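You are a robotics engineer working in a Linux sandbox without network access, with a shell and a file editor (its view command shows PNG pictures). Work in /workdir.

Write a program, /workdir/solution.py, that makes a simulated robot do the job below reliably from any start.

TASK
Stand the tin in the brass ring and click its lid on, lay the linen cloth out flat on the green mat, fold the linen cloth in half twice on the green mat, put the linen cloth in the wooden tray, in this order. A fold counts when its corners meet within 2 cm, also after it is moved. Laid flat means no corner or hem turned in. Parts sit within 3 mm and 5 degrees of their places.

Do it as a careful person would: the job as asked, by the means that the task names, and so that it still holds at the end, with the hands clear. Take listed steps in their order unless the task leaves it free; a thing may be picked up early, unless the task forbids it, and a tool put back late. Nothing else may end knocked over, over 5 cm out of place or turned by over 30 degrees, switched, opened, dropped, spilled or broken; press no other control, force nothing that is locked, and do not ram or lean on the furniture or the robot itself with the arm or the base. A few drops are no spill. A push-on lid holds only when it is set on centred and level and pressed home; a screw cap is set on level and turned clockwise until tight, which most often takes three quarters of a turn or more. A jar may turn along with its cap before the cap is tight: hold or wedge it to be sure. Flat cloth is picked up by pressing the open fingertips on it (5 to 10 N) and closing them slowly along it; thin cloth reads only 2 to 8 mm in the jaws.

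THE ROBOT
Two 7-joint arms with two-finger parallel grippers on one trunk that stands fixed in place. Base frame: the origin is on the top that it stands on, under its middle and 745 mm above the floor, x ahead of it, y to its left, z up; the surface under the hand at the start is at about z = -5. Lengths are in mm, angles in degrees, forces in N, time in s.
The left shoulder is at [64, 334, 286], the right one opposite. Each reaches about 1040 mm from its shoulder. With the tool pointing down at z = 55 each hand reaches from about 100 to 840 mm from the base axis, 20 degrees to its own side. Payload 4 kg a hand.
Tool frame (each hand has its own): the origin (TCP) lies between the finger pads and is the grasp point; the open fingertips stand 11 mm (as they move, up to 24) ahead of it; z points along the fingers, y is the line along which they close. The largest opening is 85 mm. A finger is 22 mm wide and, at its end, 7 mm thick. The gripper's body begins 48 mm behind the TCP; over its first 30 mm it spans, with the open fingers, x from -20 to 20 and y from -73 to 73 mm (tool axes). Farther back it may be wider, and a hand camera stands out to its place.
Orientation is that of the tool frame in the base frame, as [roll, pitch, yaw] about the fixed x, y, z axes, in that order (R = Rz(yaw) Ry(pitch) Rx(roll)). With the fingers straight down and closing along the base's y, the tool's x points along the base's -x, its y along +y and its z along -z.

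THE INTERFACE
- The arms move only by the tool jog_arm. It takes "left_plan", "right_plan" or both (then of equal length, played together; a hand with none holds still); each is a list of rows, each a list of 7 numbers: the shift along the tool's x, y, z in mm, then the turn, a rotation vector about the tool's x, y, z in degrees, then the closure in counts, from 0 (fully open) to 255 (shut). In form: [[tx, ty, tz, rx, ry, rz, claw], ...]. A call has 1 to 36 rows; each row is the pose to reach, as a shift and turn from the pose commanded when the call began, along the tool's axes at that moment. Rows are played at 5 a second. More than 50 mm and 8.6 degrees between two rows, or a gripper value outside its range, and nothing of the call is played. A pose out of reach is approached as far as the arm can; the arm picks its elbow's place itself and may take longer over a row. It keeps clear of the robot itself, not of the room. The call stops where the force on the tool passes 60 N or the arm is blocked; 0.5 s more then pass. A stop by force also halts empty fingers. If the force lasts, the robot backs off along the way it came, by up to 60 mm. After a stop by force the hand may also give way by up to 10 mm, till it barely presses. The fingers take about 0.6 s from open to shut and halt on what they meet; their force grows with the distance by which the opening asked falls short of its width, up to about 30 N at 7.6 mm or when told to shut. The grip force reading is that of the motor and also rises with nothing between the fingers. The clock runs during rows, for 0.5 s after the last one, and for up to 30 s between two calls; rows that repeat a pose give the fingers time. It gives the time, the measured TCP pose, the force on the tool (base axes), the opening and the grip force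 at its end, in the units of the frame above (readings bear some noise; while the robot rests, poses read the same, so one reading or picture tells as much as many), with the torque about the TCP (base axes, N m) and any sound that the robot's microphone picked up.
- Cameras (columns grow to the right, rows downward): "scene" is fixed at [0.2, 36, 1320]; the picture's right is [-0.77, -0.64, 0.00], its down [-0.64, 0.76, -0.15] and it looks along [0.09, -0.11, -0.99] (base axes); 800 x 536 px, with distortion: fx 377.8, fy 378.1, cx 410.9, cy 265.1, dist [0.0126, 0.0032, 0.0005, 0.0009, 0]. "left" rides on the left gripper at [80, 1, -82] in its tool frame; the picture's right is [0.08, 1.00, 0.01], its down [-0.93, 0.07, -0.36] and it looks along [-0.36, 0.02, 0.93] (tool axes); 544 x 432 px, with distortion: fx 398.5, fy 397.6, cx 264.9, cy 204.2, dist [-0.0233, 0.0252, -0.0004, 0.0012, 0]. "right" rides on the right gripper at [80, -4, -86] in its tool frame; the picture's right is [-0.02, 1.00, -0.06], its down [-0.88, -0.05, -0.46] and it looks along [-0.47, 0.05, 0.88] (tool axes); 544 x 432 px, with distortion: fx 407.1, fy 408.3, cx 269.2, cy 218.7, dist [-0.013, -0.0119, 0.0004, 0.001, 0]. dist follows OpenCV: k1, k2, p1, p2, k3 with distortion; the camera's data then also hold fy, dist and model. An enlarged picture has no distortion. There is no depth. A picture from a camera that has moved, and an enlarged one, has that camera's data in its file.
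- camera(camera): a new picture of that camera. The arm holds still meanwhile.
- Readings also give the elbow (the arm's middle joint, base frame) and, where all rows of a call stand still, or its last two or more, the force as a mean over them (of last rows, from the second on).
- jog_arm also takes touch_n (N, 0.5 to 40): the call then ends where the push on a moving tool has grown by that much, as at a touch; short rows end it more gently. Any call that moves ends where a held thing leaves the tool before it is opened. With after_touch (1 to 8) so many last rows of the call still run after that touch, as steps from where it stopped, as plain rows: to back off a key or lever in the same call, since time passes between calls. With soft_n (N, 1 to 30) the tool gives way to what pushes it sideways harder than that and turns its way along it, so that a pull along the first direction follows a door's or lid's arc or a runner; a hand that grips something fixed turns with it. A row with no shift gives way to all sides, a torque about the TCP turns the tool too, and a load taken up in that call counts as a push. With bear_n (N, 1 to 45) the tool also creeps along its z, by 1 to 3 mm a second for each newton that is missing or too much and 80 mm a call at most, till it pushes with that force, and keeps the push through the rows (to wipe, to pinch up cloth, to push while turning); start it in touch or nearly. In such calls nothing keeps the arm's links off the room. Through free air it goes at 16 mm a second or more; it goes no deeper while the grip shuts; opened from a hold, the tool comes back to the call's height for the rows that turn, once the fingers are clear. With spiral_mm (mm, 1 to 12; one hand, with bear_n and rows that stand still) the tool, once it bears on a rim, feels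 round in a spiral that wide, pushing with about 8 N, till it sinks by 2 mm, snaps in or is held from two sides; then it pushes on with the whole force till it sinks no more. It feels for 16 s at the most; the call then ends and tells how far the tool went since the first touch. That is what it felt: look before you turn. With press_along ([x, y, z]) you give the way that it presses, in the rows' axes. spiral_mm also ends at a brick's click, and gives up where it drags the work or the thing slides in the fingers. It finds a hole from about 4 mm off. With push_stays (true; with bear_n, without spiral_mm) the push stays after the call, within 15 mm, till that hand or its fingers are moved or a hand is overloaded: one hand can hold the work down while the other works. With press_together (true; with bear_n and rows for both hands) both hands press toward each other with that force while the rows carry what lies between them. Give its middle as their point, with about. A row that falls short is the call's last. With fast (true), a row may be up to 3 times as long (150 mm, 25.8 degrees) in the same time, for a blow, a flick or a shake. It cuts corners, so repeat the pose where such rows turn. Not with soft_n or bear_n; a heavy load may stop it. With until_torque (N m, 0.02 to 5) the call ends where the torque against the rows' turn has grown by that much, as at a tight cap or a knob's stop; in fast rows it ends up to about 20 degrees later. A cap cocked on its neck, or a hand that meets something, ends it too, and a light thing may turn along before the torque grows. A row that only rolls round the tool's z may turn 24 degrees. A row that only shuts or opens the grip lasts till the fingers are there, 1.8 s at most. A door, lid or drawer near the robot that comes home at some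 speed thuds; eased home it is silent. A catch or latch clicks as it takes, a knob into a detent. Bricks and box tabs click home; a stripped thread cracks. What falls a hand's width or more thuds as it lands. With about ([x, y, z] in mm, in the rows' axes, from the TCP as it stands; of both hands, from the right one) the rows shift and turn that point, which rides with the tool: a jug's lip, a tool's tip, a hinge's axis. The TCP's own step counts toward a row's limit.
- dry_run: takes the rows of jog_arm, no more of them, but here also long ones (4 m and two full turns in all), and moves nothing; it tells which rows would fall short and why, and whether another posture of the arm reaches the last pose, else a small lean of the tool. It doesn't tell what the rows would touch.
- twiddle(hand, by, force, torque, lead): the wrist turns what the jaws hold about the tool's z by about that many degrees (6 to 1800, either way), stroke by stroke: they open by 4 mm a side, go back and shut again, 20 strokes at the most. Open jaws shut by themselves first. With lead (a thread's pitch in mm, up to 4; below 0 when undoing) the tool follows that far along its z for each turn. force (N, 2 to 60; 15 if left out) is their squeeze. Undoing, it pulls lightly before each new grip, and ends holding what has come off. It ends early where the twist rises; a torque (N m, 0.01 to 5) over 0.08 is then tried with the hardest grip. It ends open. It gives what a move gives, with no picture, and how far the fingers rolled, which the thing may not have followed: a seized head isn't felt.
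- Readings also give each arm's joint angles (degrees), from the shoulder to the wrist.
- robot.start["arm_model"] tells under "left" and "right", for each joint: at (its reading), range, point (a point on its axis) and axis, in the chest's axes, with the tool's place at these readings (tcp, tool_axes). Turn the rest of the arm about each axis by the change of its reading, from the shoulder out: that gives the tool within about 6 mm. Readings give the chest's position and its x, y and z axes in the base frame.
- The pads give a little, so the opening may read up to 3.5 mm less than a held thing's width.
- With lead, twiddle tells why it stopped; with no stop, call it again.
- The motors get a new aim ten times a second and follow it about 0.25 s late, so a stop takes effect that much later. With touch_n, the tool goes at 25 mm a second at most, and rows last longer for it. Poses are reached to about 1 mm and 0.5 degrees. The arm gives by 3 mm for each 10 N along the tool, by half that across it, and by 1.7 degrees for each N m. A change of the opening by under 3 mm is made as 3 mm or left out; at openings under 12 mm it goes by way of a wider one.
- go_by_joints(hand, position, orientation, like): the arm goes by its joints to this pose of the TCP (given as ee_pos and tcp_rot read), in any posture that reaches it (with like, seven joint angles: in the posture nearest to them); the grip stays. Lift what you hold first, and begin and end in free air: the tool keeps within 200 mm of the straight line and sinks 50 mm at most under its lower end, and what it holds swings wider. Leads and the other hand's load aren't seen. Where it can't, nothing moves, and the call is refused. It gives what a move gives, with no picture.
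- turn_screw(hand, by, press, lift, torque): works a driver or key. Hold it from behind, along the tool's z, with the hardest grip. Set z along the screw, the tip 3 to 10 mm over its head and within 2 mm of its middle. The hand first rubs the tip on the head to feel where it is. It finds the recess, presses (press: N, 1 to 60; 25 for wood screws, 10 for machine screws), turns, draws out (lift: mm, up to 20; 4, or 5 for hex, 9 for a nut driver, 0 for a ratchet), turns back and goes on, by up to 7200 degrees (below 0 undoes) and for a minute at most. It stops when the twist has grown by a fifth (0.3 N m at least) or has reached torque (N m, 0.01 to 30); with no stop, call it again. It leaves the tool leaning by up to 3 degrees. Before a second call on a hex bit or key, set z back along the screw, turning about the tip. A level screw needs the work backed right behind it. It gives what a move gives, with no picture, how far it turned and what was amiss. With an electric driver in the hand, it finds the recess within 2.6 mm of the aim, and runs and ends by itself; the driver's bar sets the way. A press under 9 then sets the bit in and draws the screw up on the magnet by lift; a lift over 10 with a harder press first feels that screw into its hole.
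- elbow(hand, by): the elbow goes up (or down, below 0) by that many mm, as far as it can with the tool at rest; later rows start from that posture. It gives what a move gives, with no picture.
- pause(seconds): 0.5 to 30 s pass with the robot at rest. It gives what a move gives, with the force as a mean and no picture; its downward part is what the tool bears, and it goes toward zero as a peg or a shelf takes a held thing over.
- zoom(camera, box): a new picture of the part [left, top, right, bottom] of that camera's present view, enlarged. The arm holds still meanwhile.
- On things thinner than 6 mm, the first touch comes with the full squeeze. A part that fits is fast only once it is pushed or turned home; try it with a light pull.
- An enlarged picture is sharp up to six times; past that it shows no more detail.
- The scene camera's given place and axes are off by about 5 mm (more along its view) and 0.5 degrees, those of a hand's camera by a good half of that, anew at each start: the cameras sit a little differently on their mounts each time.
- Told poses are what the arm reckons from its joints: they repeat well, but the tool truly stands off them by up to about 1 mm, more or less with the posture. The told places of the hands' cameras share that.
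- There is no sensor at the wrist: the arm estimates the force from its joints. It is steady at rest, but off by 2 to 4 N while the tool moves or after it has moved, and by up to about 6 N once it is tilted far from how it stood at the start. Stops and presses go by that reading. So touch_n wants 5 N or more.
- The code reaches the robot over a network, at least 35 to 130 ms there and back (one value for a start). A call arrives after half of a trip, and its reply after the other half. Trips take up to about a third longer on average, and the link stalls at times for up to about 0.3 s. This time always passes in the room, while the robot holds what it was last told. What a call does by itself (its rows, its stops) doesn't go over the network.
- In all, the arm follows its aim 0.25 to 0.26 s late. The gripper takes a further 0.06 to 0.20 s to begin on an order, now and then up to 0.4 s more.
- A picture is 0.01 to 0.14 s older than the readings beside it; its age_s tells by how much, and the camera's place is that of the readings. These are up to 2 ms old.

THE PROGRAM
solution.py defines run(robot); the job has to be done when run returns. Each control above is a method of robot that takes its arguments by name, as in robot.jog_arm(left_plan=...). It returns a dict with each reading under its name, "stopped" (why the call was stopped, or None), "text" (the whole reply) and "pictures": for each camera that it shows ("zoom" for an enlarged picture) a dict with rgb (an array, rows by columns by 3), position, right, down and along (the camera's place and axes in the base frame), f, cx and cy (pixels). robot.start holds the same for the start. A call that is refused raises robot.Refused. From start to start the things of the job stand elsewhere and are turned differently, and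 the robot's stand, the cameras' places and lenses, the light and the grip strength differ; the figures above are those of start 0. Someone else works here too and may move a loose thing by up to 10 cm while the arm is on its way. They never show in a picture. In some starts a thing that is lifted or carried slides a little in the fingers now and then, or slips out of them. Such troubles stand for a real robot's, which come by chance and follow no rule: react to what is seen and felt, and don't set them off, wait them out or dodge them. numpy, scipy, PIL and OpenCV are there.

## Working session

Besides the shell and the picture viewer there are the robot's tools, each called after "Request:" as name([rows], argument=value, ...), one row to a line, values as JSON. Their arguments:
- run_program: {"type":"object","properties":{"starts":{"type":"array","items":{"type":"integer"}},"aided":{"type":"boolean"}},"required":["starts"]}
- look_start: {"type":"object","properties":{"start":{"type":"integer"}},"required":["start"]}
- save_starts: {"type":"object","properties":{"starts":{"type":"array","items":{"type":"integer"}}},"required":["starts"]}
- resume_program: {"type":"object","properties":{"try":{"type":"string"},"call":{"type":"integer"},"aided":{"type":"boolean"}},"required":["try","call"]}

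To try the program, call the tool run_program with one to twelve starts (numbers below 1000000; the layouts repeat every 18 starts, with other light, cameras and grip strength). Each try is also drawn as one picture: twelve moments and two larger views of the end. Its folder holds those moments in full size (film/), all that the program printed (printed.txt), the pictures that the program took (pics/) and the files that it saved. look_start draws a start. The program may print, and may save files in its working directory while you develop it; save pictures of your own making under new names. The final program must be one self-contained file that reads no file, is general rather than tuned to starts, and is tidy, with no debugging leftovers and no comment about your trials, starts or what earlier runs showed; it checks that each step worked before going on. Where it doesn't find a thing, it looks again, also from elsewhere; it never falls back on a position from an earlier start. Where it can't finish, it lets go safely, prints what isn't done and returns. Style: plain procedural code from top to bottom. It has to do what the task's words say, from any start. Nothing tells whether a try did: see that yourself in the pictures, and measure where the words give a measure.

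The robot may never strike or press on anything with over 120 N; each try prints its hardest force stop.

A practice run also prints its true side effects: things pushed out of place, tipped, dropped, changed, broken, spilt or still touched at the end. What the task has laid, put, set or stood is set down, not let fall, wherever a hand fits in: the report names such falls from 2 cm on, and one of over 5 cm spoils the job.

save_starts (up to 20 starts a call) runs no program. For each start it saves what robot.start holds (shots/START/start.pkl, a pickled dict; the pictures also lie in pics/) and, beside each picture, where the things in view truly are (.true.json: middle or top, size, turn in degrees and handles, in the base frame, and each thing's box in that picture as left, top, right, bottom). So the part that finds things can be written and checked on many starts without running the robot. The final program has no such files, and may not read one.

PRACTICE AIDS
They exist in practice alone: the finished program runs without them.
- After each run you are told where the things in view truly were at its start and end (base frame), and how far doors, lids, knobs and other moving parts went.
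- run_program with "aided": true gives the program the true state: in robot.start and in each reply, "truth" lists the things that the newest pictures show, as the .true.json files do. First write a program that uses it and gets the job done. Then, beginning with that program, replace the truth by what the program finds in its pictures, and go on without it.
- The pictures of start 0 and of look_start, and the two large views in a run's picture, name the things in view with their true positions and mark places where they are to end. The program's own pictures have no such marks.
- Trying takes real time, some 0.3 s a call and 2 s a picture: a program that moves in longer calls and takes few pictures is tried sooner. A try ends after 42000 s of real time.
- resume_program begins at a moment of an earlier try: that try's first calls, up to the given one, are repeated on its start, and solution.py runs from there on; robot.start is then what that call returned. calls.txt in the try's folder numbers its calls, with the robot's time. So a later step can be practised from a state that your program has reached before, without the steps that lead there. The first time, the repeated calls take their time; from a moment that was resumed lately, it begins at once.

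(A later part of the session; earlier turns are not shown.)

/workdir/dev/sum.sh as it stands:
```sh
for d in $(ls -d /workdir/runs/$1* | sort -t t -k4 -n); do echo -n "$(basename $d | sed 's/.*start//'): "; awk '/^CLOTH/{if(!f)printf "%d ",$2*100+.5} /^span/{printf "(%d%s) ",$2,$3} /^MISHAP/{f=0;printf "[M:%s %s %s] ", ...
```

Request:
run_program(starts=[272,273,274,275,276,277,278,279,280,281,282,283], aided=true)

```text
start 272: the program ran to its end; ended at 1107 s after 425 calls; force stops 0; side effects: none; picture: runs/105_start272/film.png
truly, at the start (base frame, mm): wooden tray middle [629.0, -328.0, 6.0], turned 125.0 degrees; wax tin middle [607.0, -351.0, 16.0], turned 125.0 degrees; tin lid middle [564.0, -272.0, 6.0], turned 125.0 degrees; linen cloth middle [490.0, -532.0, 14.0], its own corners [[518.0, -520.0, -6.0], [517.0, -413.0, 9.0], [377.0, -574.0, -6.0], [512.0, -599.0, -6.0]], 25% lying open; green mat top [139.0, -99.0, -7.0], turned 132.0 degrees; wooden tray top [605.0, -294.0, 0.0], turned 125.0 degrees; metal furniture bar middle [547.0, -702.0, 4.0], turned 148.0 degrees; letter i block middle [626.0, -632.0, 4.0], turned 113.0 degrees; spring quoin middle [534.0, -799.0, 11.0], turned 86.0 degrees; wooden reglet middle [659.0, -722.0, 3.0], turned 111.0 degrees; star block middle [716.0, -613.0, 5.0], turned 105.0 degrees; letter b block middle [749.0, -675.0, 5.0], turned 112.0 degrees
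truly, at the end (base frame, mm): wooden tray middle [629.0, -328.0, 6.0], turned 125.0 degrees; wax tin middle [679.0, -435.0, 16.0], turned 126.0 degrees; tin lid middle [679.0, -435.0, 28.0], turned 125.0 degrees; linen cloth middle [611.0, -290.0, 4.0], its own corners [[626.0, -180.0, 1.0], [628.0, -178.0, 4.0], [625.0, -179.0, 6.0], [633.0, -185.0, 13.0]], 25% lying open; green mat top [139.0, -99.0, -7.0], turned 132.0 degrees; wooden tray top [606.0, -294.0, 0.0], turned 125.0 degrees; letter i block middle [626.0, -632.0, 4.0], turned 113.0 degrees; metal furniture bar middle [547.0, -702.0, 4.0], turned 148.0 degrees; star block middle [716.0, -613.0, 5.0], turned 105.0 degrees; wooden reglet middle [659.0, -722.0, 3.0], turned 111.0 degrees; spring quoin middle [534.0, -799.0, 11.0], turned 86.0 degrees; letter b block middle [749.0, -675.0, 5.0], turned 112.0 degrees

start 273: the program ran to its end; ended at 772 s after 310 calls; force stops 0; side effects: none; picture: runs/105_start273/film.png
truly, at the start (base frame, mm): wooden tray middle [683.0, -161.0, 8.0], turned 149.0 degrees; wax tin middle [672.0, -189.0, 17.0], turned 149.0 degrees; tin lid middle [604.0, -136.0, 8.0], turned 149.0 degrees; linen cloth middle [493.0, -361.0, 17.0], its own corners [[508.0, -340.0, -4.0], [500.0, -236.0, 10.0], [395.0, -400.0, -4.0], [558.0, -458.0, -4.0]], 27% lying open; green mat top [123.0, -26.0, -4.0], turned 145.0 degrees; wooden tray top [650.0, -141.0, 2.0], turned 149.0 degrees
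truly, at the end (base frame, mm): wooden tray middle [685.0, -161.0, 8.0], turned 149.0 degrees; tin lid middle [766.0, -234.0, 29.0], turned 148.0 degrees; linen cloth middle [658.0, -137.0, 4.0], its own corners [[632.0, -26.0, 7.0], [640.0, -34.0, 7.0], [627.0, -27.0, 5.0], [634.0, -27.0, 6.0]], 25% lying open; green mat top [123.0, -26.0, -4.0], turned 145.0 degrees; wooden tray top [652.0, -141.0, 2.0], turned 149.0 degrees; letter i block middle [726.0, -385.0, 7.0], turned 137.0 degrees; wooden reglet middle [724.0, -490.0, 5.0], turned 164.0 degrees; star block middle [781.0, -446.0, 7.0], turned 145.0 degrees; metal furniture bar middle [745.0, -566.0, 6.0], turned 147.0 degrees; spring quoin middle [674.0, -645.0, 13.0], turned 141.0 degrees; letter b block middle [867.0, -473.0, 7.0], turned 119.0 degrees

start 274: the program ran to its end; ended at 2484 s after 910 calls; force stops 0; side effects: none; picture: runs/105_start274/film.png
truly, at the start (base frame, mm): wooden tray middle [644.0, -445.0, 6.0], turned 128.0 degrees; wax tin middle [623.0, -469.0, 16.0], turned 128.0 degrees; tin lid middle [576.0, -392.0, 6.0], turned 128.0 degrees; linen cloth middle [450.0, -635.0, 16.0], its own corners [[475.0, -615.0, -6.0], [486.0, -520.0, 1.0], [343.0, -680.0, -6.0], [489.0, -713.0, -6.0]], 25% lying open; green mat top [128.0, -130.0, -6.0], turned 129.0 degrees; wooden tray top [619.0, -413.0, 0.0], turned 128.0 degrees; letter i block middle [558.0, -634.0, 5.0], turned 102.0 degrees; metal furniture bar middle [517.0, -777.0, 4.0], turned 118.0 degrees; spring quoin middle [460.0, -862.0, 10.0], turned 130.0 degrees; star block middle [663.0, -690.0, 4.0], turned 137.0 degrees; wooden reglet middle [627.0, -798.0, 4.0], turned 130.0 degrees
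truly, at the end (base frame, mm): wooden tray middle [644.0, -445.0, 6.0], turned 128.0 degrees; wax tin middle [699.0, -548.0, 16.0], turned 128.0 degrees; tin lid middle [699.0, -548.0, 28.0], turned 128.0 degrees; linen cloth middle [620.0, -405.0, 4.0], its own corners [[645.0, -294.0, 4.0], [646.0, -297.0, 8.0], [641.0, -302.0, 9.0], [642.0, -296.0, 0.0]], 26% lying open; green mat top [128.0, -130.0, -6.0], turned 129.0 degrees; wooden tray top [619.0, -413.0, 0.0], turned 128.0 degrees; letter i block middle [558.0, -634.0, 5.0], turned 102.0 degrees; star block middle [663.0, -690.0, 4.0], turned 137.0 degrees; metal furniture bar middle [517.0, -777.0, 4.0], turned 118.0 degrees; wooden reglet middle [627.0, -798.0, 4.0], turned 130.0 degrees; spring quoin middle [460.0, -862.0, 10.0], turned 130.0 degrees; letter b block middle [721.0, -819.0, 5.0], turned 104.0 degrees
truly, parts that move: third window handle turns from 0 (shut) to 90 (open) degrees: 0 at the start, 0 to 0 on the way, 0 at the end

start 275: the program ran to its end; ended at 1016 s after 376 calls; force stops 0; side effects: none; picture: runs/105_start275/film.png
truly, at the start (base frame, mm): wooden tray middle [606.0, -463.0, 4.0], turned 131.0 degrees; wax tin middle [588.0, -484.0, 12.0], turned 131.0 degrees; tin lid middle [543.0, -418.0, 4.0], turned 131.0 degrees; linen cloth middle [386.0, -656.0, 11.0], its own corners [[420.0, -635.0, -7.0], [411.0, -532.0, 19.0], [271.0, -677.0, -7.0], [414.0, -756.0, -7.0]], 27% lying open; wooden tray top [583.0, -436.0, -1.0], turned 131.0 degrees; letter i block middle [561.0, -643.0, 5.0], turned 159.0 degrees; wooden reglet middle [545.0, -733.0, 3.0], turned 156.0 degrees; star block middle [664.0, -702.0, 5.0], turned 172.0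 degrees
truly, at the end (base frame, mm): wooden tray middle [606.0, -463.0, 4.0], turned 131.0 degrees; wax tin middle [659.0, -551.0, 12.0], turned 131.0 degrees; tin lid middle [659.0, -551.0, 23.0], turned 131.0 degrees; linen cloth middle [595.0, -433.0, 5.0], its own corners [[591.0, -324.0, 3.0], [592.0, -319.0, 6.0], [599.0, -323.0, 5.0], [591.0, -328.0, 6.0]], 25% lying open; green mat top [107.0, -165.0, -7.0], turned 130.0 degrees; wooden tray top [583.0, -436.0, -1.0], turned 131.0 degrees; letter i block middle [561.0, -643.0, 5.0], turned 159.0 degrees; wooden reglet middle [545.0, -733.0, 3.0], turned 156.0 degrees; star block middle [664.0, -702.0, 5.0], turned 172.0 degrees; metal furniture bar middle [556.0, -835.0, 3.0], turned 139.0 degrees; spring quoin middle [537.0, -893.0, 11.0], turned 145.0 degrees

start 276: the program ran to its end; ended at 1564 s after 621 calls; force stops 0; side effects: none; picture: runs/105_start276/film.png
truly, at the start (base frame, mm): wooden tray middle [743.0, -280.0, 4.0], turned 138.0 degrees; wax tin middle [726.0, -307.0, 13.0], turned 138.0 degrees; tin lid middle [669.0, -240.0, 4.0], turned 138.0 degrees; linen cloth middle [573.0, -529.0, 10.0], its own corners [[606.0, -514.0, -8.0], [633.0, -403.0, 8.0], [483.0, -568.0, -8.0], [584.0, -673.0, -8.0]], 30% lying open; green mat top [176.0, -103.0, -8.0], turned 142.0 degrees; wooden tray top [714.0, -254.0, -2.0], turned 138.0 degrees; spring quoin middle [683.0, -696.0, 9.0], turned 113.0 degrees; wooden reglet middle [749.0, -591.0, 2.0], turned 148.0 degrees; letter i block middle [749.0, -516.0, 4.0], turned 172.0 degrees; metal furniture bar middle [756.0, -660.0, 2.0], turned 150.0 degrees; star block middle [806.0, -513.0, 4.0], turned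 -166.0 degrees
truly, at the end (base frame, mm): wooden tray middle [743.0, -280.0, 4.0], turned 138.0 degrees; wax tin middle [810.0, -370.0, 13.0], turned 138.0 degrees; tin lid middle [810.0, -370.0, 26.0], turned 136.0 degrees; linen cloth middle [718.0, -247.0, 1.0], its own corners [[716.0, -134.0, -1.0], [717.0, -140.0, 9.0], [715.0, -134.0, 3.0], [716.0, -133.0, 0.0]], 26% lying open; green mat top [176.0, -103.0, -8.0], turned 142.0 degrees; wooden tray top [714.0, -254.0, -2.0], turned 138.0 degrees; letter i block middle [749.0, -516.0, 4.0], turned 172.0 degrees; wooden reglet middle [749.0, -591.0, 2.0], turned 148.0 degrees; star block middle [806.0, -513.0, 4.0], turned -166.0 degrees; spring quoin middle [683.0, -696.0, 9.0], turned 113.0 degrees; metal furniture bar middle [756.0, -660.0, 2.0], turned 150.0 degrees

start 277: the program ran to its end; ended at 2755 s after 968 calls; force stops 0; side effects: linen is still touched; picture: runs/105_start277/film.png
truly, at the start (base frame, mm): wooden tray middle [578.0, -338.0, 10.0], turned 135.0 degrees; wax tin middle [560.0, -363.0, 19.0], turned 135.0 degrees; tin lid middle [508.0, -296.0, 10.0], turned 135.0 degrees; linen cloth middle [355.0, -462.0, 21.0], its own corners [[385.0, -455.0, -1.0], [392.0, -357.0, -1.0], [260.0, -506.0, -1.0], [355.0, -572.0, -1.0]], 27% lying open; green mat top [57.0, -70.0, -2.0], turned 132.0 degrees; wooden tray top [551.0, -311.0, 4.0], turned 135.0 degrees; letter i block middle [577.0, -566.0, 9.0], turned 169.0 degrees; metal furniture bar middle [500.0, -695.0, 8.0], turned 121.0 degrees; wooden reglet middle [560.0, -661.0, 8.0], turned 144.0 degrees; star block middle [604.0, -628.0, 9.0], turned 132.0 degrees; spring quoin middle [438.0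, -757.0, 16.0], turned 88.0 degrees
truly, at the end (base frame, mm): wooden tray middle [578.0, -338.0, 10.0], turned 135.0 degrees; linen cloth middle [351.0, -82.0, 223.0], its own corners [[297.0, -188.0, 252.0], [398.0, -87.0, 11.0], [247.0, -74.0, 155.0], [277.0, -97.0, 270.0]], 21% lying open; green mat top [57.0, -70.0, -2.0], turned 132.0 degrees

start 278: the program ran to its end; ended at 2708 s after 967 calls; force stops 0; side effects: none; picture: runs/105_start278/film.png
truly, at the start (base frame, mm): wooden tray middle [542.0, -462.0, 7.0], turned 127.0 degrees; wax tin middle [521.0, -484.0, 16.0], turned 127.0 degrees; tin lid middle [478.0, -411.0, 7.0], turned 127.0 degrees; linen cloth middle [301.0, -586.0, 16.0], its own corners [[329.0, -569.0, -4.0], [347.0, -467.0, 3.0], [199.0, -608.0, -4.0], [257.0, -715.0, -4.0]], 31% lying open; green mat top [81.0, -131.0, -5.0], turned 123.0 degrees; wooden tray top [518.0, -432.0, 2.0], turned 127.0 degrees; letter i block middle [512.0, -685.0, 6.0], turned 83.0 degrees; star block middle [597.0, -746.0, 8.0], turned 101.0 degrees; wooden reglet middle [528.0, -824.0, 6.0], turned 87.0 degrees; letter b block middle [624.0, -810.0, 7.0], turned 102.0 degrees; metal furniture bar middle [440.0, -854.0, 5.0], turned 121.0 degrees
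truly, at the end (base frame, mm): wooden tray middle [555.0, -463.0, 7.0], turned 123.0 degrees; wax tin middle [595.0, -565.0, 16.0], turned 125.0 degrees; tin lid middle [595.0, -565.0, 28.0], turned 122.0 degrees; linen cloth middle [539.0, -423.0, 4.0], its own corners [[563.0, -314.0, 2.0], [567.0, -316.0, 3.0], [559.0, -313.0, 7.0], [558.0, -320.0, 19.0]], 26% lying open; green mat top [81.0, -131.0, -5.0], turned 123.0 degrees; wooden tray top [534.0, -431.0, 2.0], turned 123.0 degrees; letter i block middle [512.0, -685.0, 6.0], turned 83.0 degrees; star block middle [597.0, -746.0, 8.0], turned 101.0 degrees; wooden reglet middle [528.0, -824.0, 6.0], turned 87.0 degrees; metal furniture bar middle [440.0, -854.0, 5.0], turned 121.0 degrees; letter b block middle [624.0, -810.0, 7.0], turned 102.0 degrees; spring quoin middle [370.0, -851.0, 12.0], turned 109.0 degrees

start 279: the program ran to its end; ended at 1114 s after 432 calls; force stops 0; side effects: none; picture: runs/105_start279/film.png
truly, at the start (base frame, mm): wooden tray middle [582.0, -451.0, 11.0], turned 124.0 degrees; wax tin middle [560.0, -472.0, 20.0], turned 124.0 degrees; tin lid middle [521.0, -396.0, 11.0], turned 124.0 degrees; linen cloth middle [359.0, -578.0, 18.0], its own corners [[376.0, -556.0, -1.0], [399.0, -478.0, -1.0], [245.0, -593.0, -1.0], [384.0, -677.0, -1.0]], 26% lying open; green mat top [123.0, -92.0, -1.0], turned 121.0 degrees; wooden tray top [561.0, -419.0, 5.0], turned 124.0 degrees; letter i block middle [476.0, -680.0, 10.0], turned 83.0 degrees; star block middle [549.0, -692.0, 10.0], turned 92.0 degrees
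truly, at the end (base frame, mm): wooden tray middle [583.0, -451.0, 11.0], turned 124.0 degrees; wax tin middle [627.0, -552.0, 20.0], turned 125.0 degrees; tin lid middle [627.0, -552.0, 32.0], turned 124.0 degrees; linen cloth middle [565.0, -414.0, 9.0], its own corners [[595.0, -314.0, 15.0], [587.0, -302.0, 12.0], [589.0, -302.0, 10.0], [584.0, -306.0, 8.0]], 25% lying open; green mat top [123.0, -92.0, -1.0], turned 121.0 degrees; wooden tray top [561.0, -419.0, 5.0], turned 124.0 degrees; letter i block middle [476.0, -680.0, 10.0], turned 83.0 degrees; star block middle [549.0, -692.0, 10.0], turned 92.0 degrees; wooden reglet middle [507.0, -782.0, 10.0], turned 116.0 degrees; metal furniture bar middle [422.0, -813.0, 10.0], turned 107.0 degrees; letter b block middle [625.0, -787.0, 10.0], turned 94.0 degrees

start 280: the program ran to its end; ended at 2147 s after 767 calls; force stops 0; side effects: none; picture: runs/105_start280/film.png
truly, at the start (base frame, mm): wooden tray middle [486.0, -421.0, 11.0], turned 126.0 degrees; wax tin middle [464.0, -442.0, 20.0], turned 126.0 degrees; tin lid middle [423.0, -367.0, 11.0], turned 126.0 degrees; linen cloth middle [251.0, -601.0, 22.0], its own corners [[280.0, -612.0, 0.0], [328.0, -511.0, 14.0], [150.0, -623.0, 0.0], [274.0, -681.0, 0.0]], 23% lying open; green mat top [24.0, -88.0, -1.0], turned 123.0 degrees; wooden tray top [463.0, -389.0, 5.0], turned 126.0 degrees; star block middle [501.0, -706.0, 11.0], turned 101.0 degrees; letter i block middle [406.0, -662.0, 11.0], turned 155.0 degrees; wooden reglet middle [387.0, -722.0, 9.0], turned 147.0 degrees; letter b block middle [507.0, -820.0, 11.0], turned 145.0 degrees; metal furniture bar middle [405.0, -821.0, 9.0], turned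 116.0 degrees; spring quoin middle [308.0, -781.0, 16.0], turned 109.0 degrees
truly, at the end (base frame, mm): wooden tray middle [495.0, -432.0, 11.0], turned 127.0 degrees; wax tin middle [544.0, -531.0, 20.0], turned 127.0 degrees; tin lid middle [544.0, -531.0, 32.0], turned 126.0 degrees; linen cloth middle [479.0, -394.0, 9.0], its own corners [[498.0, -282.0, 15.0], [494.0, -284.0, 7.0], [494.0, -292.0, 15.0], [493.0, -285.0, 18.0]], 26% lying open; green mat top [24.0, -88.0, -1.0], turned 123.0 degrees; wooden tray top [472.0, -401.0, 5.0], turned 127.0 degrees; letter i block middle [406.0, -662.0, 11.0], turned 155.0 degrees; star block middle [501.0, -706.0, 11.0], turned 101.0 degrees; wooden reglet middle [387.0, -722.0, 9.0], turned 147.0 degrees; letter b block middle [507.0, -820.0, 11.0], turned 145.0 degrees; metal furniture bar middle [405.0, -821.0, 9.0], turned 116.0 degrees; spring quoin middle [308.0, -781.0, 16.0], turned 109.0 degrees

start 281: the program ran to its end; ended at 2733 s after 999 calls; force stops 0; side effects: linen is still touched; picture: runs/105_start281/film.png
truly, at the start (base frame, mm): wooden tray middle [605.0, -405.0, 3.0], turned 131.0 degrees; wax tin middle [586.0, -428.0, 12.0], turned 131.0 degrees; tin lid middle [538.0, -358.0, 3.0], turned 131.0 degrees; linen cloth middle [375.0, -548.0, 8.0], its own corners [[408.0, -547.0, -9.0], [447.0, -437.0, 0.0], [305.0, -570.0, -3.0], [378.0, -665.0, -9.0]], 31% lying open; wooden tray top [580.0, -376.0, -3.0], turned 131.0 degrees; letter i block middle [541.0, -580.0, 2.0], turned 148.0 degrees; wooden reglet middle [525.0, -688.0, 0.0], turned 121.0 degrees
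truly, at the end (base frame, mm): wooden tray middle [604.0, -395.0, 3.0], turned 127.0 degrees; wax tin middle [654.0, -493.0, 12.0], turned 144.0 degrees; tin lid middle [654.0, -493.0, 23.0], turned 130.0 degrees; linen cloth middle [303.0, -198.0, -4.0], its own corners [[133.0, -227.0, 0.0], [405.0, -58.0, -5.0], [397.0, -44.0, -9.0], [133.0, -233.0, -9.0]], 45% lying open; green mat top [97.0, -93.0, -9.0], turned 128.0 degrees; wooden tray top [580.0, -364.0, -3.0], turned 127.0 degrees

start 282: the program ran to its end; ended at 658 s after 255 calls; force stops 0; side effects: none; picture: runs/105_start282/film.png
truly, at the start (base frame, mm): wooden tray middle [540.0, -444.0, 5.0], turned 124.0 degrees; wax tin middle [518.0, -465.0, 14.0], turned 124.0 degrees; tin lid middle [478.0, -388.0, 5.0], turned 124.0 degrees; linen cloth middle [331.0, -637.0, 13.0], its own corners [[353.0, -601.0, -6.0], [351.0, -508.0, 10.0], [254.0, -707.0, 6.0], [360.0, -739.0, -6.0]], 28% lying open; green mat top [35.0, -116.0, -7.0], turned 128.0 degrees; wooden tray top [518.0, -412.0, -1.0], turned 124.0 degrees; letter i block middle [470.0, -654.0, 5.0], turned 130.0 degrees; metal furniture bar middle [431.0, -726.0, 3.0], turned 118.0 degrees; star block middle [573.0, -693.0, 6.0], turned 163.0 degrees; wooden reglet middle [504.0, -770.0, 3.0], turned 115.0 degrees
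truly, at the end (base frame, mm): wooden tray middle [540.0, -444.0, 5.0], turned 124.0 degrees; wax tin middle [584.0, -544.0, 14.0], turned 124.0 degrees; tin lid middle [584.0, -544.0, 26.0], turned 124.0 degrees; linen cloth middle [523.0, -404.0, 2.0], its own corners [[542.0, -292.0, 4.0], [545.0, -296.0, 6.0], [547.0, -293.0, 0.0], [546.0, -296.0, 4.0]], 26% lying open; green mat top [35.0, -116.0, -7.0], turned 128.0 degrees; wooden tray top [519.0, -412.0, -1.0], turned 124.0 degrees; letter i block middle [470.0, -654.0, 5.0], turned 130.0 degrees; star block middle [573.0, -693.0, 6.0], turned 163.0 degrees; metal furniture bar middle [431.0, -726.0, 3.0], turned 118.0 degrees; wooden reglet middle [504.0, -770.0, 3.0], turned 115.0 degrees; letter b block middle [584.0, -816.0, 5.0], turned 138.0 degrees; spring quoin middle [419.0, -870.0, 10.0], turned 138.0 degrees
truly, parts that move: third window handle turns from 0 (shut) to 90 (open) degrees: 0 at the start, 0 to 0 on the way, 0 at the end

start 283: the program ran to its end; ended at 775 s after 299 calls; force stops 0; side effects: none; picture: runs/105_start283/film.png
truly, at the start (base frame, mm): wooden tray middle [533.0, -450.0, 11.0], turned 120.0 degrees; wax tin middle [508.0, -470.0, 21.0], turned 120.0 degrees; tin lid middle [472.0, -388.0, 11.0], turned 120.0 degrees; linen cloth middle [267.0, -613.0, 18.0], its own corners [[292.0, -585.0, -1.0], [297.0, -495.0, 13.0], [195.0, -688.0, -1.0], [305.0, -673.0, -1.0]], 26% lying open; green mat top [61.0, -109.0, -1.0], turned 123.0 degrees; wooden tray top [512.0, -415.0, 5.0], turned 120.0 degrees; letter i block middle [490.0, -692.0, 10.0], turned 132.0 degrees; wooden reglet middle [451.0, -752.0, 8.0], turned 112.0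 degrees; star block middle [572.0, -707.0, 10.0], turned 111.0 degrees
truly, at the end (base frame, mm): wooden tray middle [533.0, -450.0, 11.0], turned 120.0 degrees; wax tin middle [572.0, -559.0, 21.0], turned 120.0 degrees; tin lid middle [572.0, -559.0, 33.0], turned 109.0 degrees; linen cloth middle [523.0, -410.0, 8.0], its own corners [[552.0, -304.0, 14.0], [554.0, -302.0, 5.0], [554.0, -306.0, 6.0], [550.0, -302.0, 6.0]], 26% lying open; green mat top [61.0, -109.0, -1.0], turned 123.0 degrees; wooden tray top [513.0, -415.0, 5.0], turned 120.0 degrees; letter i block middle [490.0, -692.0, 10.0], turned 132.0 degrees; star block middle [572.0, -707.0, 10.0], turned 111.0 degrees; wooden reglet middle [451.0, -752.0, 8.0], turned 112.0 degrees; metal furniture bar middle [420.0, -824.0, 8.0], turned 122.0 degrees; letter b block middle [598.0, -797.0, 11.0], turned 86.0 degrees; spring quoin middle [354.0, -862.0, 16.0], turned 117.0 degrees
```

```bash
cd /workdir; sh dev/sum.sh 105 | cut -c1-1800; python3 dev/t62.py 105
```

```text
272: tin lid  25 F 33 (319g) 44 (296g) 73 (309O) 77 PB 92 s94 s94 s93 s94 s93 s93 s93 s94 q95 (307I) 96 s94 s94 s94 s95 FOLD1 {[-7 -2] w5 b2 G12} {stripes [16.5 43.7 71.6] [0 0 2]} {slid -3.5} {slid -1.5} FOLD2 {[2 -3 -1 5] w3 b3 G16} {stands 8.26 G16} {stripes [22.2 51.7 80.7] [0 0 5]} {[2 1] w3 b4 G21} TRAY {[1 -5 -0 3] w3 b4 G15} {stands 4.59 G15} {stripes [21.9 51.9 81] [0 2 3]} t=1106 rt=2076
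273: tin lid  27 F 28 (288g) 45 (248g) 50 (263g) 72 (312O) 71 PB 81 (307I) 98 q100 FOLD1 {[-1 0] w3 b4 G6} {stripes [25.6 54.4 83.7] [2 5 0]} {slid 1} {slid -2} FOLD2 {[0 -8 -1 0] w2 b4 G15} {stands 3.66 G15} {stripes [17.8 47.3 76.1] [11 13 17]} {[-1 -2] w2 b3 G16} TRAY {[-6 -0 -8 -8] w4 b4 G15} {stands 1.73 G15} {stripes [16.6 46.4 75.7] [9 8 10]} t=771 rt=1758
274: tin lid  25 F 32 (174g) 40 (301g) 78 (303O) 78 PB 94 s95 s95 PB 95 FOLD1 {[2 -5] w3 b3 G11} {stripes [24.7 55.8 85.3] [0 0 0]} {slid -4} {slid -2} FOLD2 {[9 2 -4 3] w2 b3 G16} [M:folded cloth's meet] 25 [M:fingers got cloth] 26 [M:fingers got cloth] 26 (147g) 61 (300g) 80 (309O) 77 PB 96 s96 s95 s96 q99 q98 FOLD1 {[-0 4] w4 b5 G10} {stripes [21.1 51.2 81.7] [0 0 0]} [M:end of edge] 48 PI 50 (288g) 95 s96 s97 (310O) 82 PB 100 FOLD1 {[-1 -0] w4 b4 G9} {stripes [15.9 47.1 77.4] [0 0 0]} {slid -5.5} {slid -9} FOLD2 {[2 1 1 4] w2 b5 G13} {stands 9.6 G13} {stripes [29.5 60.4 90.4] [0 1 2]} [M:top corner up] 26 (170g) 70 (288g) 79 (305O) 77 PB 95 s96 s96 q98 q98 FOLD1 {[1 1] w3 b3 G14} {stripes [23.1 54.2 84] [0 0 0]} [M:end of edge] 50 PI 49 (289g) 51 (298I) 97 s97 s97 q98 FOLD1 {[-2 2] w3 b3 G14} {stripes [22.7 52.4 82.5] [0 0 0]} [M:end of edge] 49 PI 49 (313I) 63 (303I) 97 s98 s98 q99 FOLD1 {[-1 -1] w3 b3 G9} {stripes [24.4 54.1 84.1] [0 0 0]} {slid -5.5} {slid -7.5} FOLD2 {[1 1 1 3] w3 b4 G13} {stands 6 G13} {stripes [21.9 52 82.3] [0 0 0]} {[1 0] w1 b3 G17} TRAY {[-2 1 -2 -6] w2 b3 G11} {stands 2.09 G11} {stripes [18.3 48.5 79.1] [0 0 2]} t=2483 rt=5256
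275: tin lid {edge -1} 27 F 39 (275g) 58 (311O) 78 PB 89 s89 s89 PB 91 s91 s91 s91 s91 q92 (309I) 95 s93 s94 FOLD1 {[-6 -4] w6 b2 G8} {stripes [16.7 42.7 70.6] [0 0 0]} {slid -5} {slid -2} FOLD2 {[3 0 3 7] w3 b4 G18} {stands 0.35 G18} {stripes [25.7 55.1] [6 7]} {[5 2] w2 b4 G19} TRAY {[2 0 -6 2] w5 b3 G9} {stands 1.6 G9} {stripes [28.8 57.5 85.1] [2 3 6]} t=1016 rt=1828
276: tin lid  30 F 35 (258g) 79 (306O) 78 PB 97 s97 s96 s97 s98 FOLD1 {[-1 1] w3 b1 G9} {stripes [15.6 45.2 72.4] [0 0 1]} {slid 4.5} {slid -5} FOLD2 {[2 -2 1 8] w4 b3 G11} [M:folded cloth's meet] 26 (163g) 76 (304g) 74 (311O) 77 PB 96 s{caught 25} 97 s96 s96 s97 s97 s97 q98 (303I) 96 s{caught 94} 98 s{caught 55} 98 s98 (309I) 99 s100 s98 q100 FOLD1 {[-0 1] w2 b4 G7} {stripes [24.5 54 83.4] [0 0 0]} {slid 1} {slid -4} FOLD2 {[-1 -2 1 3] w2 b4 G12} {stands 3.6 G12} {stripes [21.1 51.3 80.3] [2 0 0]} {[3 -1] w2 b3 G16} TRAY {[-3 -2 0 -5] w2 b3 G12} {stands 3.94 G12} {stripes [20.2 50.4 78.5] [0 0 0]} t=1564 rt=3040
277: tin lid  27 F 24 (237g) 51 [M:fingers got cloth] 56 SLIP [M:move with stopped] 37 (311g) 49 (259g) 84 (258g) 84 (303O) 75 PB 90 s91 s92 s92 s92 s91 s90 PB 93 s93 s93 q95 (302I) 95 s95 s94 s96 s96 s! ! ! s94 s94 (307I) 98 s98 s97 s96 s96 q96 (301O) 73 PB 90 s87 s88 s88 s87 s{caught 51} 86 (300I) 78 (302O) 71 PB 87 s87 s85 s86 s84 s85 (244g) 74 (272g) 68 (275I) 85 (293I) 97 s98 s97 s96 s97 FOLD1 {[1 -1] w3 b4 G16} {stripes [23.1 51.7 82] [0 0 0]} [M:end of edge] 48 PI 50 (305I) 96 s{caught 14} 97 s96 s97 q97 FOLD1 {[2 1] w3 b4 G12} {stripes [22.5 50.3 80.7] [2 0 0]} {slid -5.5} {slid -3} FOLD2 {[3 -1 4 7] w2 b5 G18} {stands 10.69 G18} {stripes [35.7 65.4 94.9] [0 0 0]} [M:top corner up] 26 << RuntimeError('dev time limit')>> <<RuntimeError: dev time limit>> t=2755 rt=5415
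278: tin spiral lid  31 F 33 F [M:fingers got cloth] 34 F 34 F 41 (310g) 58 (311O) 83 PB 96 s96 s97 s98 FOLD1 {[0 -6] w3 b4 G14} {stripes [16.8 45.3 75.3] [9 4 2]} {slid -4.5} {slid -1} FOLD2 {[5 -3 0 4] w4 b4 G20} {stands 4.68 G20} {stripes [30.2 57.9 86.4] [12 14 16]} [M:top corner up] 26 (168g) 37 (253g) 56 (309O) 77 PB 91 s90 s90 s90 s89 s89 s88 (317I) 89 s88 s90 s87 s88 q88 (303O) 77 PB 96 s94 s94 s94 s{caught 59} 91 s93 s95 (306I) 92 s93 s93 s93 s{caught 87} 93 (288g) 86 (250g) 88 s92 s{caught 40} 91 PI 69 (283I) 93 s93 s93 s{caught 86} 93 PB 93 s94 s{caught 12} 95 (300O) 80 PB 98 s{caught 15} 97 PB 97 s97 q98 q98 s97 FOLD1 {[-2 0] w4 b2 G14} {stripes [14.5 45.1 73] [0 0 2]} {slid -7} {slid -1.5} FOLD2 {[3 0 2 6] w3 b3 G23} {stands 7.14 G23} {stripes [26 55.1 83.4] [0 2 1]} {[4 0] w1 b4 G26} TRAY {[-1 1 0 -1] w2 b2 G19} {stands 6.57 G19} {stripes [24.3 54.3 83] [0 2 2]} t=2708 rt=4854
279: tin lid  26 F 50 (378g) 45 [M:cloth slipped hand] 38 (201g) 73 (257g) 87 s88 s92 s{caught 48} 92 s{caught 5} 90 s91 s90 s91 s91 (305I) 94 s95 s95 s96 s95 FOLD1 {[-0 2] w4 b2 G9} {stripes [16.2 44.5 72.8] [0 1 0]} {slid -2} {slid 0.5} FOLD2 {[4 -1 2 5] w2 b3 G16} {stands 2.7 G16} {stripes [24 50.8 80.6] [12 12 11]} {[2 2] w2 b3 G17} TRAY {[-3 -1 1 2] w4 b3 G15} {stands 2.01 G15} {stripes [22.6 49.9 80.1] [11 9 7]} t=1113 rt=2260
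280: tin lid  23 F 30 (258g) 81 (306I) 91 s95 s! ! ! s95 s98 s{caught 71} 97 s! ! ! (315I) 95 PB 98 s98 s98 FOLD1 {[-4 -0] w3 b3 G11} {stripes [23.8 52.5 82] [0 0 0]} {slid -8.5} {slid -5.5} FOLD2 {[6 -3 -0 6] w6 b4 G9} [M:folded cloth's meet] 25 (148g) 50 (299g) 44 (320g) 64 (282I) 82 (288g) 80 (309O) 77 PB 96 q97 FOLD1 {[-7 2] w3 b4 G14} {stripes [15.1 44.3 69.8] [2 6 5]} {slid -7.5} {slid -1.5} FOLD2 {[6 -2 0 8] w4 b4 G16} [M:folded cloth's meet] 25 (152g) 57 [M:fingers got cloth] 59 (368g) 52 (393g) 48 (368g) 40 SH 32 (245g) 56 (307O) 74 PB 88 s! ! ! s90 sREF [M:right arm way] 90 s92 s! ! ! s92 q96 q97 FOLD1 {[-1 -1] w2 b2 G23} {stripes [23.1 51.7 80.7] [0 0 0]} {slid -4.5} {slid 0} FOLD2 {[4 -2 2 4] w2 b3 G12} {stands 4.97 G12} {stripes [19.6 48.5 78.1] [8 10 10]} {[1 4] w2 b3 G19} TRAY {[-3 -2 0 3] w4 b2 G11} {stands 2.94 G11} {stripes [20 48.8 78.7] [7 8 7]} t=2147 rt=4746
281: tin SLIP tin spiral lid spiral lid  31 F 44 REF (249g) 64 (269g) 59 (193g) 64 (256g) 69 (287g) 86 s88 s90 s93 s93 s93 s93 s94 (298O) 80 PB 93 s94 s95 s94 s95 s96 s95 s94 FOLD1 {[1 -7] w5 b4 G28} {stripes [22 49.1 76.8] [4 3 1]} {slid -3.5} {slid -1.5} FOLD2 {[6 0 -1 5] w2 b4 G23} {stands 12.09 G23} {stripes [21.6 52.2 80.6] [11 0 8]} [M:top corner up] 24 (167g) 57 (284g) 85 s90 s93 s96 s96 s95 s{caught 9} 95 s95 s96 [M:fingers got cloth] 93 s94 PI 72 (310I) 99 s99 q100 FOLD1 {[-1 0] w4 b5 G13} {stripes [16 43.7 72.9] [3 0 0]} {slid -7} {slid -8} FOLD2 {[5 2 -0 2] w2 b4 G24} {stands 11.62 G24} {stripes [25.7 55 83.7] [5 6 6]} [M:top corner up] 25 [M:fingers got cloth] 26 [M:fingers got cloth] 27 [M:fingers got cloth] 26 [M:fingers got cloth] 25 SH 37 [M:fingers got cloth] 37 (258g) 46 (239g) 65 (298O) 76 PB 93 s93 s93 s94 s{caught 61} 92 s92 s93 s93 q96 q96 FOLD1 {[-1 0] w4 b1 G11} {stripes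 [22 54.1 83.1] [0 44 2]} [M:top layer short] 49 PI 48 << RuntimeError('dev time limit')>> <<RuntimeError: dev time limit>> t=2733 rt=5406
282: tin lid  28 F 36 (277g) 85 s87 (313O) 80 PB 99 FOLD1 {[-5 -1] w3 b4 G6} {stripes [24 51.3 79.7] [5 7 0]} {slid -7.5} {slid -3} FOLD2 {[3 -3 2 3] w2 b3 G7} {stands 1.96 G7} {stripes [19 48.3 77.2] [1 0 0]} {[3 3] w2 b3 G9} TRAY {[-1 -3 -2 2] w3 b2 G7} {stands 1.5 G7} {stripes [17.9 47.5 76.9] [3 3 2]} t=658 rt=1299
283: tin lid SLIP lid  26 F 33 (222g) 70 (307O) 78 PB 97 s96 s98 s98 s97 FOLD1 {[-2 -1] w2 b3 G11} {stripes [19.8 48.9 79.2] [0 0 0]} {slid 0} {slid -4.5} OOR FOLD2 OOR OOR {[-0 -3 1 3] w2 b3 G8} {stands 1.37 G8} {stripes [26 56.4 86.3] [0 0 0]} {[2 -0] w2 b2 G13} TRAY {[-2 2 -1 -5] w2 b2 G9} {stands 5.08 G9} {stripes [24.3 54.8 84.4] [0 0 0]} t=774 rt=1447
272  95 sl 13 R[3 -2 2] F[4 -1 11] G1=12 | [6 6 15] G2=16 | [10 3 12] GT=15 
273 100 sl  1 R[5 4 0] F[3 5 0] G1=6 | [6 13 2] G2=15 | [14 4 2] GT=15 
274  95 sl  5 R[9 6 0] F[4 3 0] G1=11 | [7 13 9] G2=16  do not meet
274  98 sl  4 R[4 8 2] F[-4 8 5] G1=10 table's edge
274 100 sl  3 R[3 1 6] F[7 -2 6] G1=9 | [8 8 9] G2=13 or stands up
274  98 sl  2 R[-14 -4 3] F[9 1 2] G1=14 table's edge
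274  98 sl  8 R[4 -4 1] F[13 -3 3] G1=14 table's edge
274  99 sl  4 R[5 3 2] F[9 -1 4] G1=9 | [8 7 11] G2=13 | [4 8 9] GT=11 
275  94 sl 13 R[7 -1 1] F[6 -4 3] G1=8 | [14 11 7] G2=18 | [7 9 3] GT=9 
276  98 sl  6 R[0 0 1] F[1 -6 6] G1=9 | [5 11 3] G2=11  do not meet
276 100 sl  2 R[2 1 1] F[5 1 5] G1=7 | [5 4 11] G2=12 | [6 5 10] GT=12 
277  97 sl 10 R[3 10 5] F[4 11 11] G1=16 table's edge
277  97 sl 10 R[7 5 8] F[2 8 5] G1=12 | [2 12 17] G2=18 or stands up
278  98 sl  7 R[2 14 1] F[1 8 2] G1=14 | [14 15 11] G2=20 or stands up
278  97 sl  4 R[5 6 4] F[7 0 12] G1=14 | [10 7 21] G2=23 | [7 10 17] GT=19 
279  95 sl 10 R[8 0 4] F[1 8 5] G1=9 | [9 13 7] G2=16 | [14 6 7] GT=15 
280  98 sl  7 R[6 5 8] F[3 3 4] G1=11 | [7 9 7] G2=9  do not meet
280  97 sl  7 R[-2 -2 1] F[1 7 12] G1=14 | [8 10 13] G2=16  do not meet
280  97 sl  8 R[5 7 21] F[7 0 1] G1=23 | [7 9 11] G2=12 | [6 9 11] GT=11 
281  94 sl  9 R[14 14 19] F[-6 5 1] G1=28 | [14 12 20] G2=23 or stands up
281 100 sl  6 R[-9 -5 2] F[3 3 12] G1=13 | [9 9 22] G2=24 or stands up
281  96 sl  5 R[4 3 10] F[-1 -2 11] G1=11  falls short
282  99 sl  8 R[-1 4 5] F[1 0 6] G1=6 | [3 4 6] G2=7 | [6 4 6] GT=7 
283  97 sl 13 R[-1 5 2] F[-2 -1 12] G1=11 | [2 5 8] G2=8 | [5 3 10] GT=9 
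```

```bash
cd /workdir; cat dev/t76.py; echo ------; cat dev/t65.py; echo -----; cat dev/t91.py; echo ----; cat dev/t62.py; cat dev/g.py
```

```text
import glob,re,numpy as np,sys
for r in sys.argv[1:]:
  for f in sorted(glob.glob(f'/workdir/runs/{r}_start*/log.txt')):
    st=int(f.split('start')[1].split('/')[0]); L=open(f).read().split('\n'); want=None; cur={}; n=0
    for l in L:
        if l.startswith('FOLD1'): cur={'slid':[]}; want='f1'; n+=1
        if l.startswith('taken r') and 'f2' not in cur: want='taken'
        if l.startswith('overhangs') and 'oh' not in cur: cur['oh']=[round(float(x)) for x in re.findall(r'float64\((.*?)\)',l)]
        if l.startswith('NOTE slid'): cur['slid'].append(round(float(l.split()[2]))); want='look'
        if l.startswith('over r'): want='over'
        if l.startswith('FOLD2'): want='f2'
        if l.startswith('CLOTH') and want:
            cur[want]=np.array(eval(l[l.index('[['):]))
            if want=='f2' and 'over' in cur:
                P=cur['f1']; o=np.argsort(P[:,1]); R,F=o[:2],o[2:]; R=R[np.argsort(P[R,2])]; F=F[np.argsort(-P[F,2])]; r0=P[R,1].min()
                g=lambda k,I:(cur[k][I][:,1]-r0).round().astype(int).tolist()
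                Q=cur['f2']; print(f"{st} #{n} oh {cur['oh']} Fv {cur['taken'][F,1].tolist()} slid {cur['slid']} rear: f1 {g('f1',R)} tk {g('taken',R)} lk {g('look',R)} ov {g('over',R)} end {g('f2',R)} | top: ov {g('over',F)} z{cur['over'][F,2].tolist()} end {g('f2',F)} z{Q[F,2].tolist()} G{np.linalg.norm(Q[:,None]-Q,axis=-1).max():.0f}".replace(', ',' '))
            want=None
------
from t62 import *
A=[]
for a in attempts(sys.argv[1:]):
    s=a['stages']
    if len(s)>1:
        P=s[0]['P']; o=np.argsort(P[:,1]); R,F=o[:2],o[2:]; R=R[np.argsort(P[R,2])]; F=F[np.argsort(-P[F,2])]
        Q=s[1]['P']; d=Q[F].mean(0)-Q[R].mean(0); moved=Q[R].mean(0)-P[R].mean(0)
        t=''
        if 'tray' in a and len(s)>a['tray']:
            T=s[-1]['P']; e=T[F].mean(0)-T[R].mean(0); t='tray du %.0f dv %.0f'%(e[1],-e[0])
        A.append([*d,*moved[:2],Q[F[1],1]-Q[R,1].min()])
        if len(sys.argv)<4: print(a['st'],a['st']%18,'top-bottom',d.round().tolist(),'rear moved',moved[:2].round().tolist(),'Rv',(P[R[1]]-P[R[0]])[1],'Fv',P[F,1],t)
A=np.array(A); print('median',np.median(A,0),'sd',A.std(0).round(1))
-----
from t62 import *
for runs in (['078','079'],['087','090'],['100','101'],['104']):
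  A=[]
  for a in attempts(runs):
    s=a['stages']
    if len(s)>1 and s[1]['G']<36 and a['flat'][0]>.9:
        P=s[0]['P']; o=np.argsort(P[:,1]); R,F=o[:2],o[2:]; P0=a['flat'][1]
        F=F[np.argsort(P0[F,1])]; R=R[np.argsort(-P0[R,1])]; I=np.r_[R,F]; P=P[I]; Q=s[1]['P'][I]; Q=Q-Q.mean(0)
        A.append([*(P[1]-P[0])[:2],*(P[2]-P[3])[:2],*Q[:,0],*Q[:,1]])
  A=np.array(A); print(runs,len(A),'mean',A.mean(0).round(1).tolist(),'\n      sd',A.std(0).round(1).tolist())
----
import glob,re,numpy as np,sys
def attempts(runs):
  for r in runs:
    for f in sorted(glob.glob(f'/workdir/runs/{r}_start*/log.txt')):
        st=int(f.split('start')[1].split('/')[0]); L=open(f).read().split('\n'); cur=None; last=None; seen=None;true=None
        for l in L:
            if l.startswith('CLOTH'): last=(float(l.split()[1]),np.array(eval(l[l.index('[['):])))
            if l.startswith('   seen'): seen=l
            if l.startswith('   true'): true=l
            if l.startswith('  snap'): snap=int(l.split()[1])
            if l.startswith('FOLD1'):
                if cur: yield cur
                cur=dict(run=r,st=st,flat=last,seen=seen,true=true,stages=[],end='',snap=snap,stands=[])
            if cur and l.startswith('NOTE excess'):
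                m=re.match(r'NOTE excess (\[.*\]) wavy (\S+) blunt (\S+) gap (\S+)',l)
                cur['stages'].append(dict(ex=np.array(eval(m[1])),w=float(m[2]),b=float(m[3]),G=int(m[4]) if m[4]!='None' else -1,P=last[1],snap=snap))
            if cur and l.startswith('NOTE stands'): cur['stands'].append(float(l.split()[2]))
            if cur and l.startswith('TRAY'): cur['tray']=len(cur['stages'])
            if cur and l.startswith('MISHAP'): cur['end']=l[7:]; yield cur; cur=None
        if cur: yield cur
if __name__=='__main__':
  for a in attempts(sys.argv[1:]):
    if not a['stages']: continue
    s=a['stages']; P=s[0]['P']; o=np.argsort(P[:,1]); R,F=P[o[:2]],P[o[2:]]
    R=R[np.argsort(R[:,2])];F=F[np.argsort(F[:,2])]
    sides=np.array(eval(re.search(r'\[.*?\]',a['seen'])[0]))
    t=f"{a['st']:3d} {a['flat'][0]*100:3.0f} sl{338-sides.min():3.0f} R{(R[1]-R[0]).tolist()} F{(F[1]-F[0]).tolist()} G1={s[0]['G']}"
    if len(s)>1: t+=f" | {np.ptp(s[1]['P'],axis=0).tolist()} G2={s[1]['G']}"
    if 'tray' in a and len(s)>a['tray']: t+=f" | {np.ptp(s[-1]['P'],axis=0).tolist()} GT={s[-1]['G']}"
    print(t.replace(', ',' '),a['end'][-12:])
import numpy as np,sys
for l in sys.stdin:
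    if not l.strip(): continue
    s,c=l.split(None,1); P=np.array(eval(c)); D=P[:,None]-P
    print(s,'3D %.1f'%np.linalg.norm(D,axis=-1).max(),'2D %.1f'%np.linalg.norm(D[...,:2],axis=-1).max())
```

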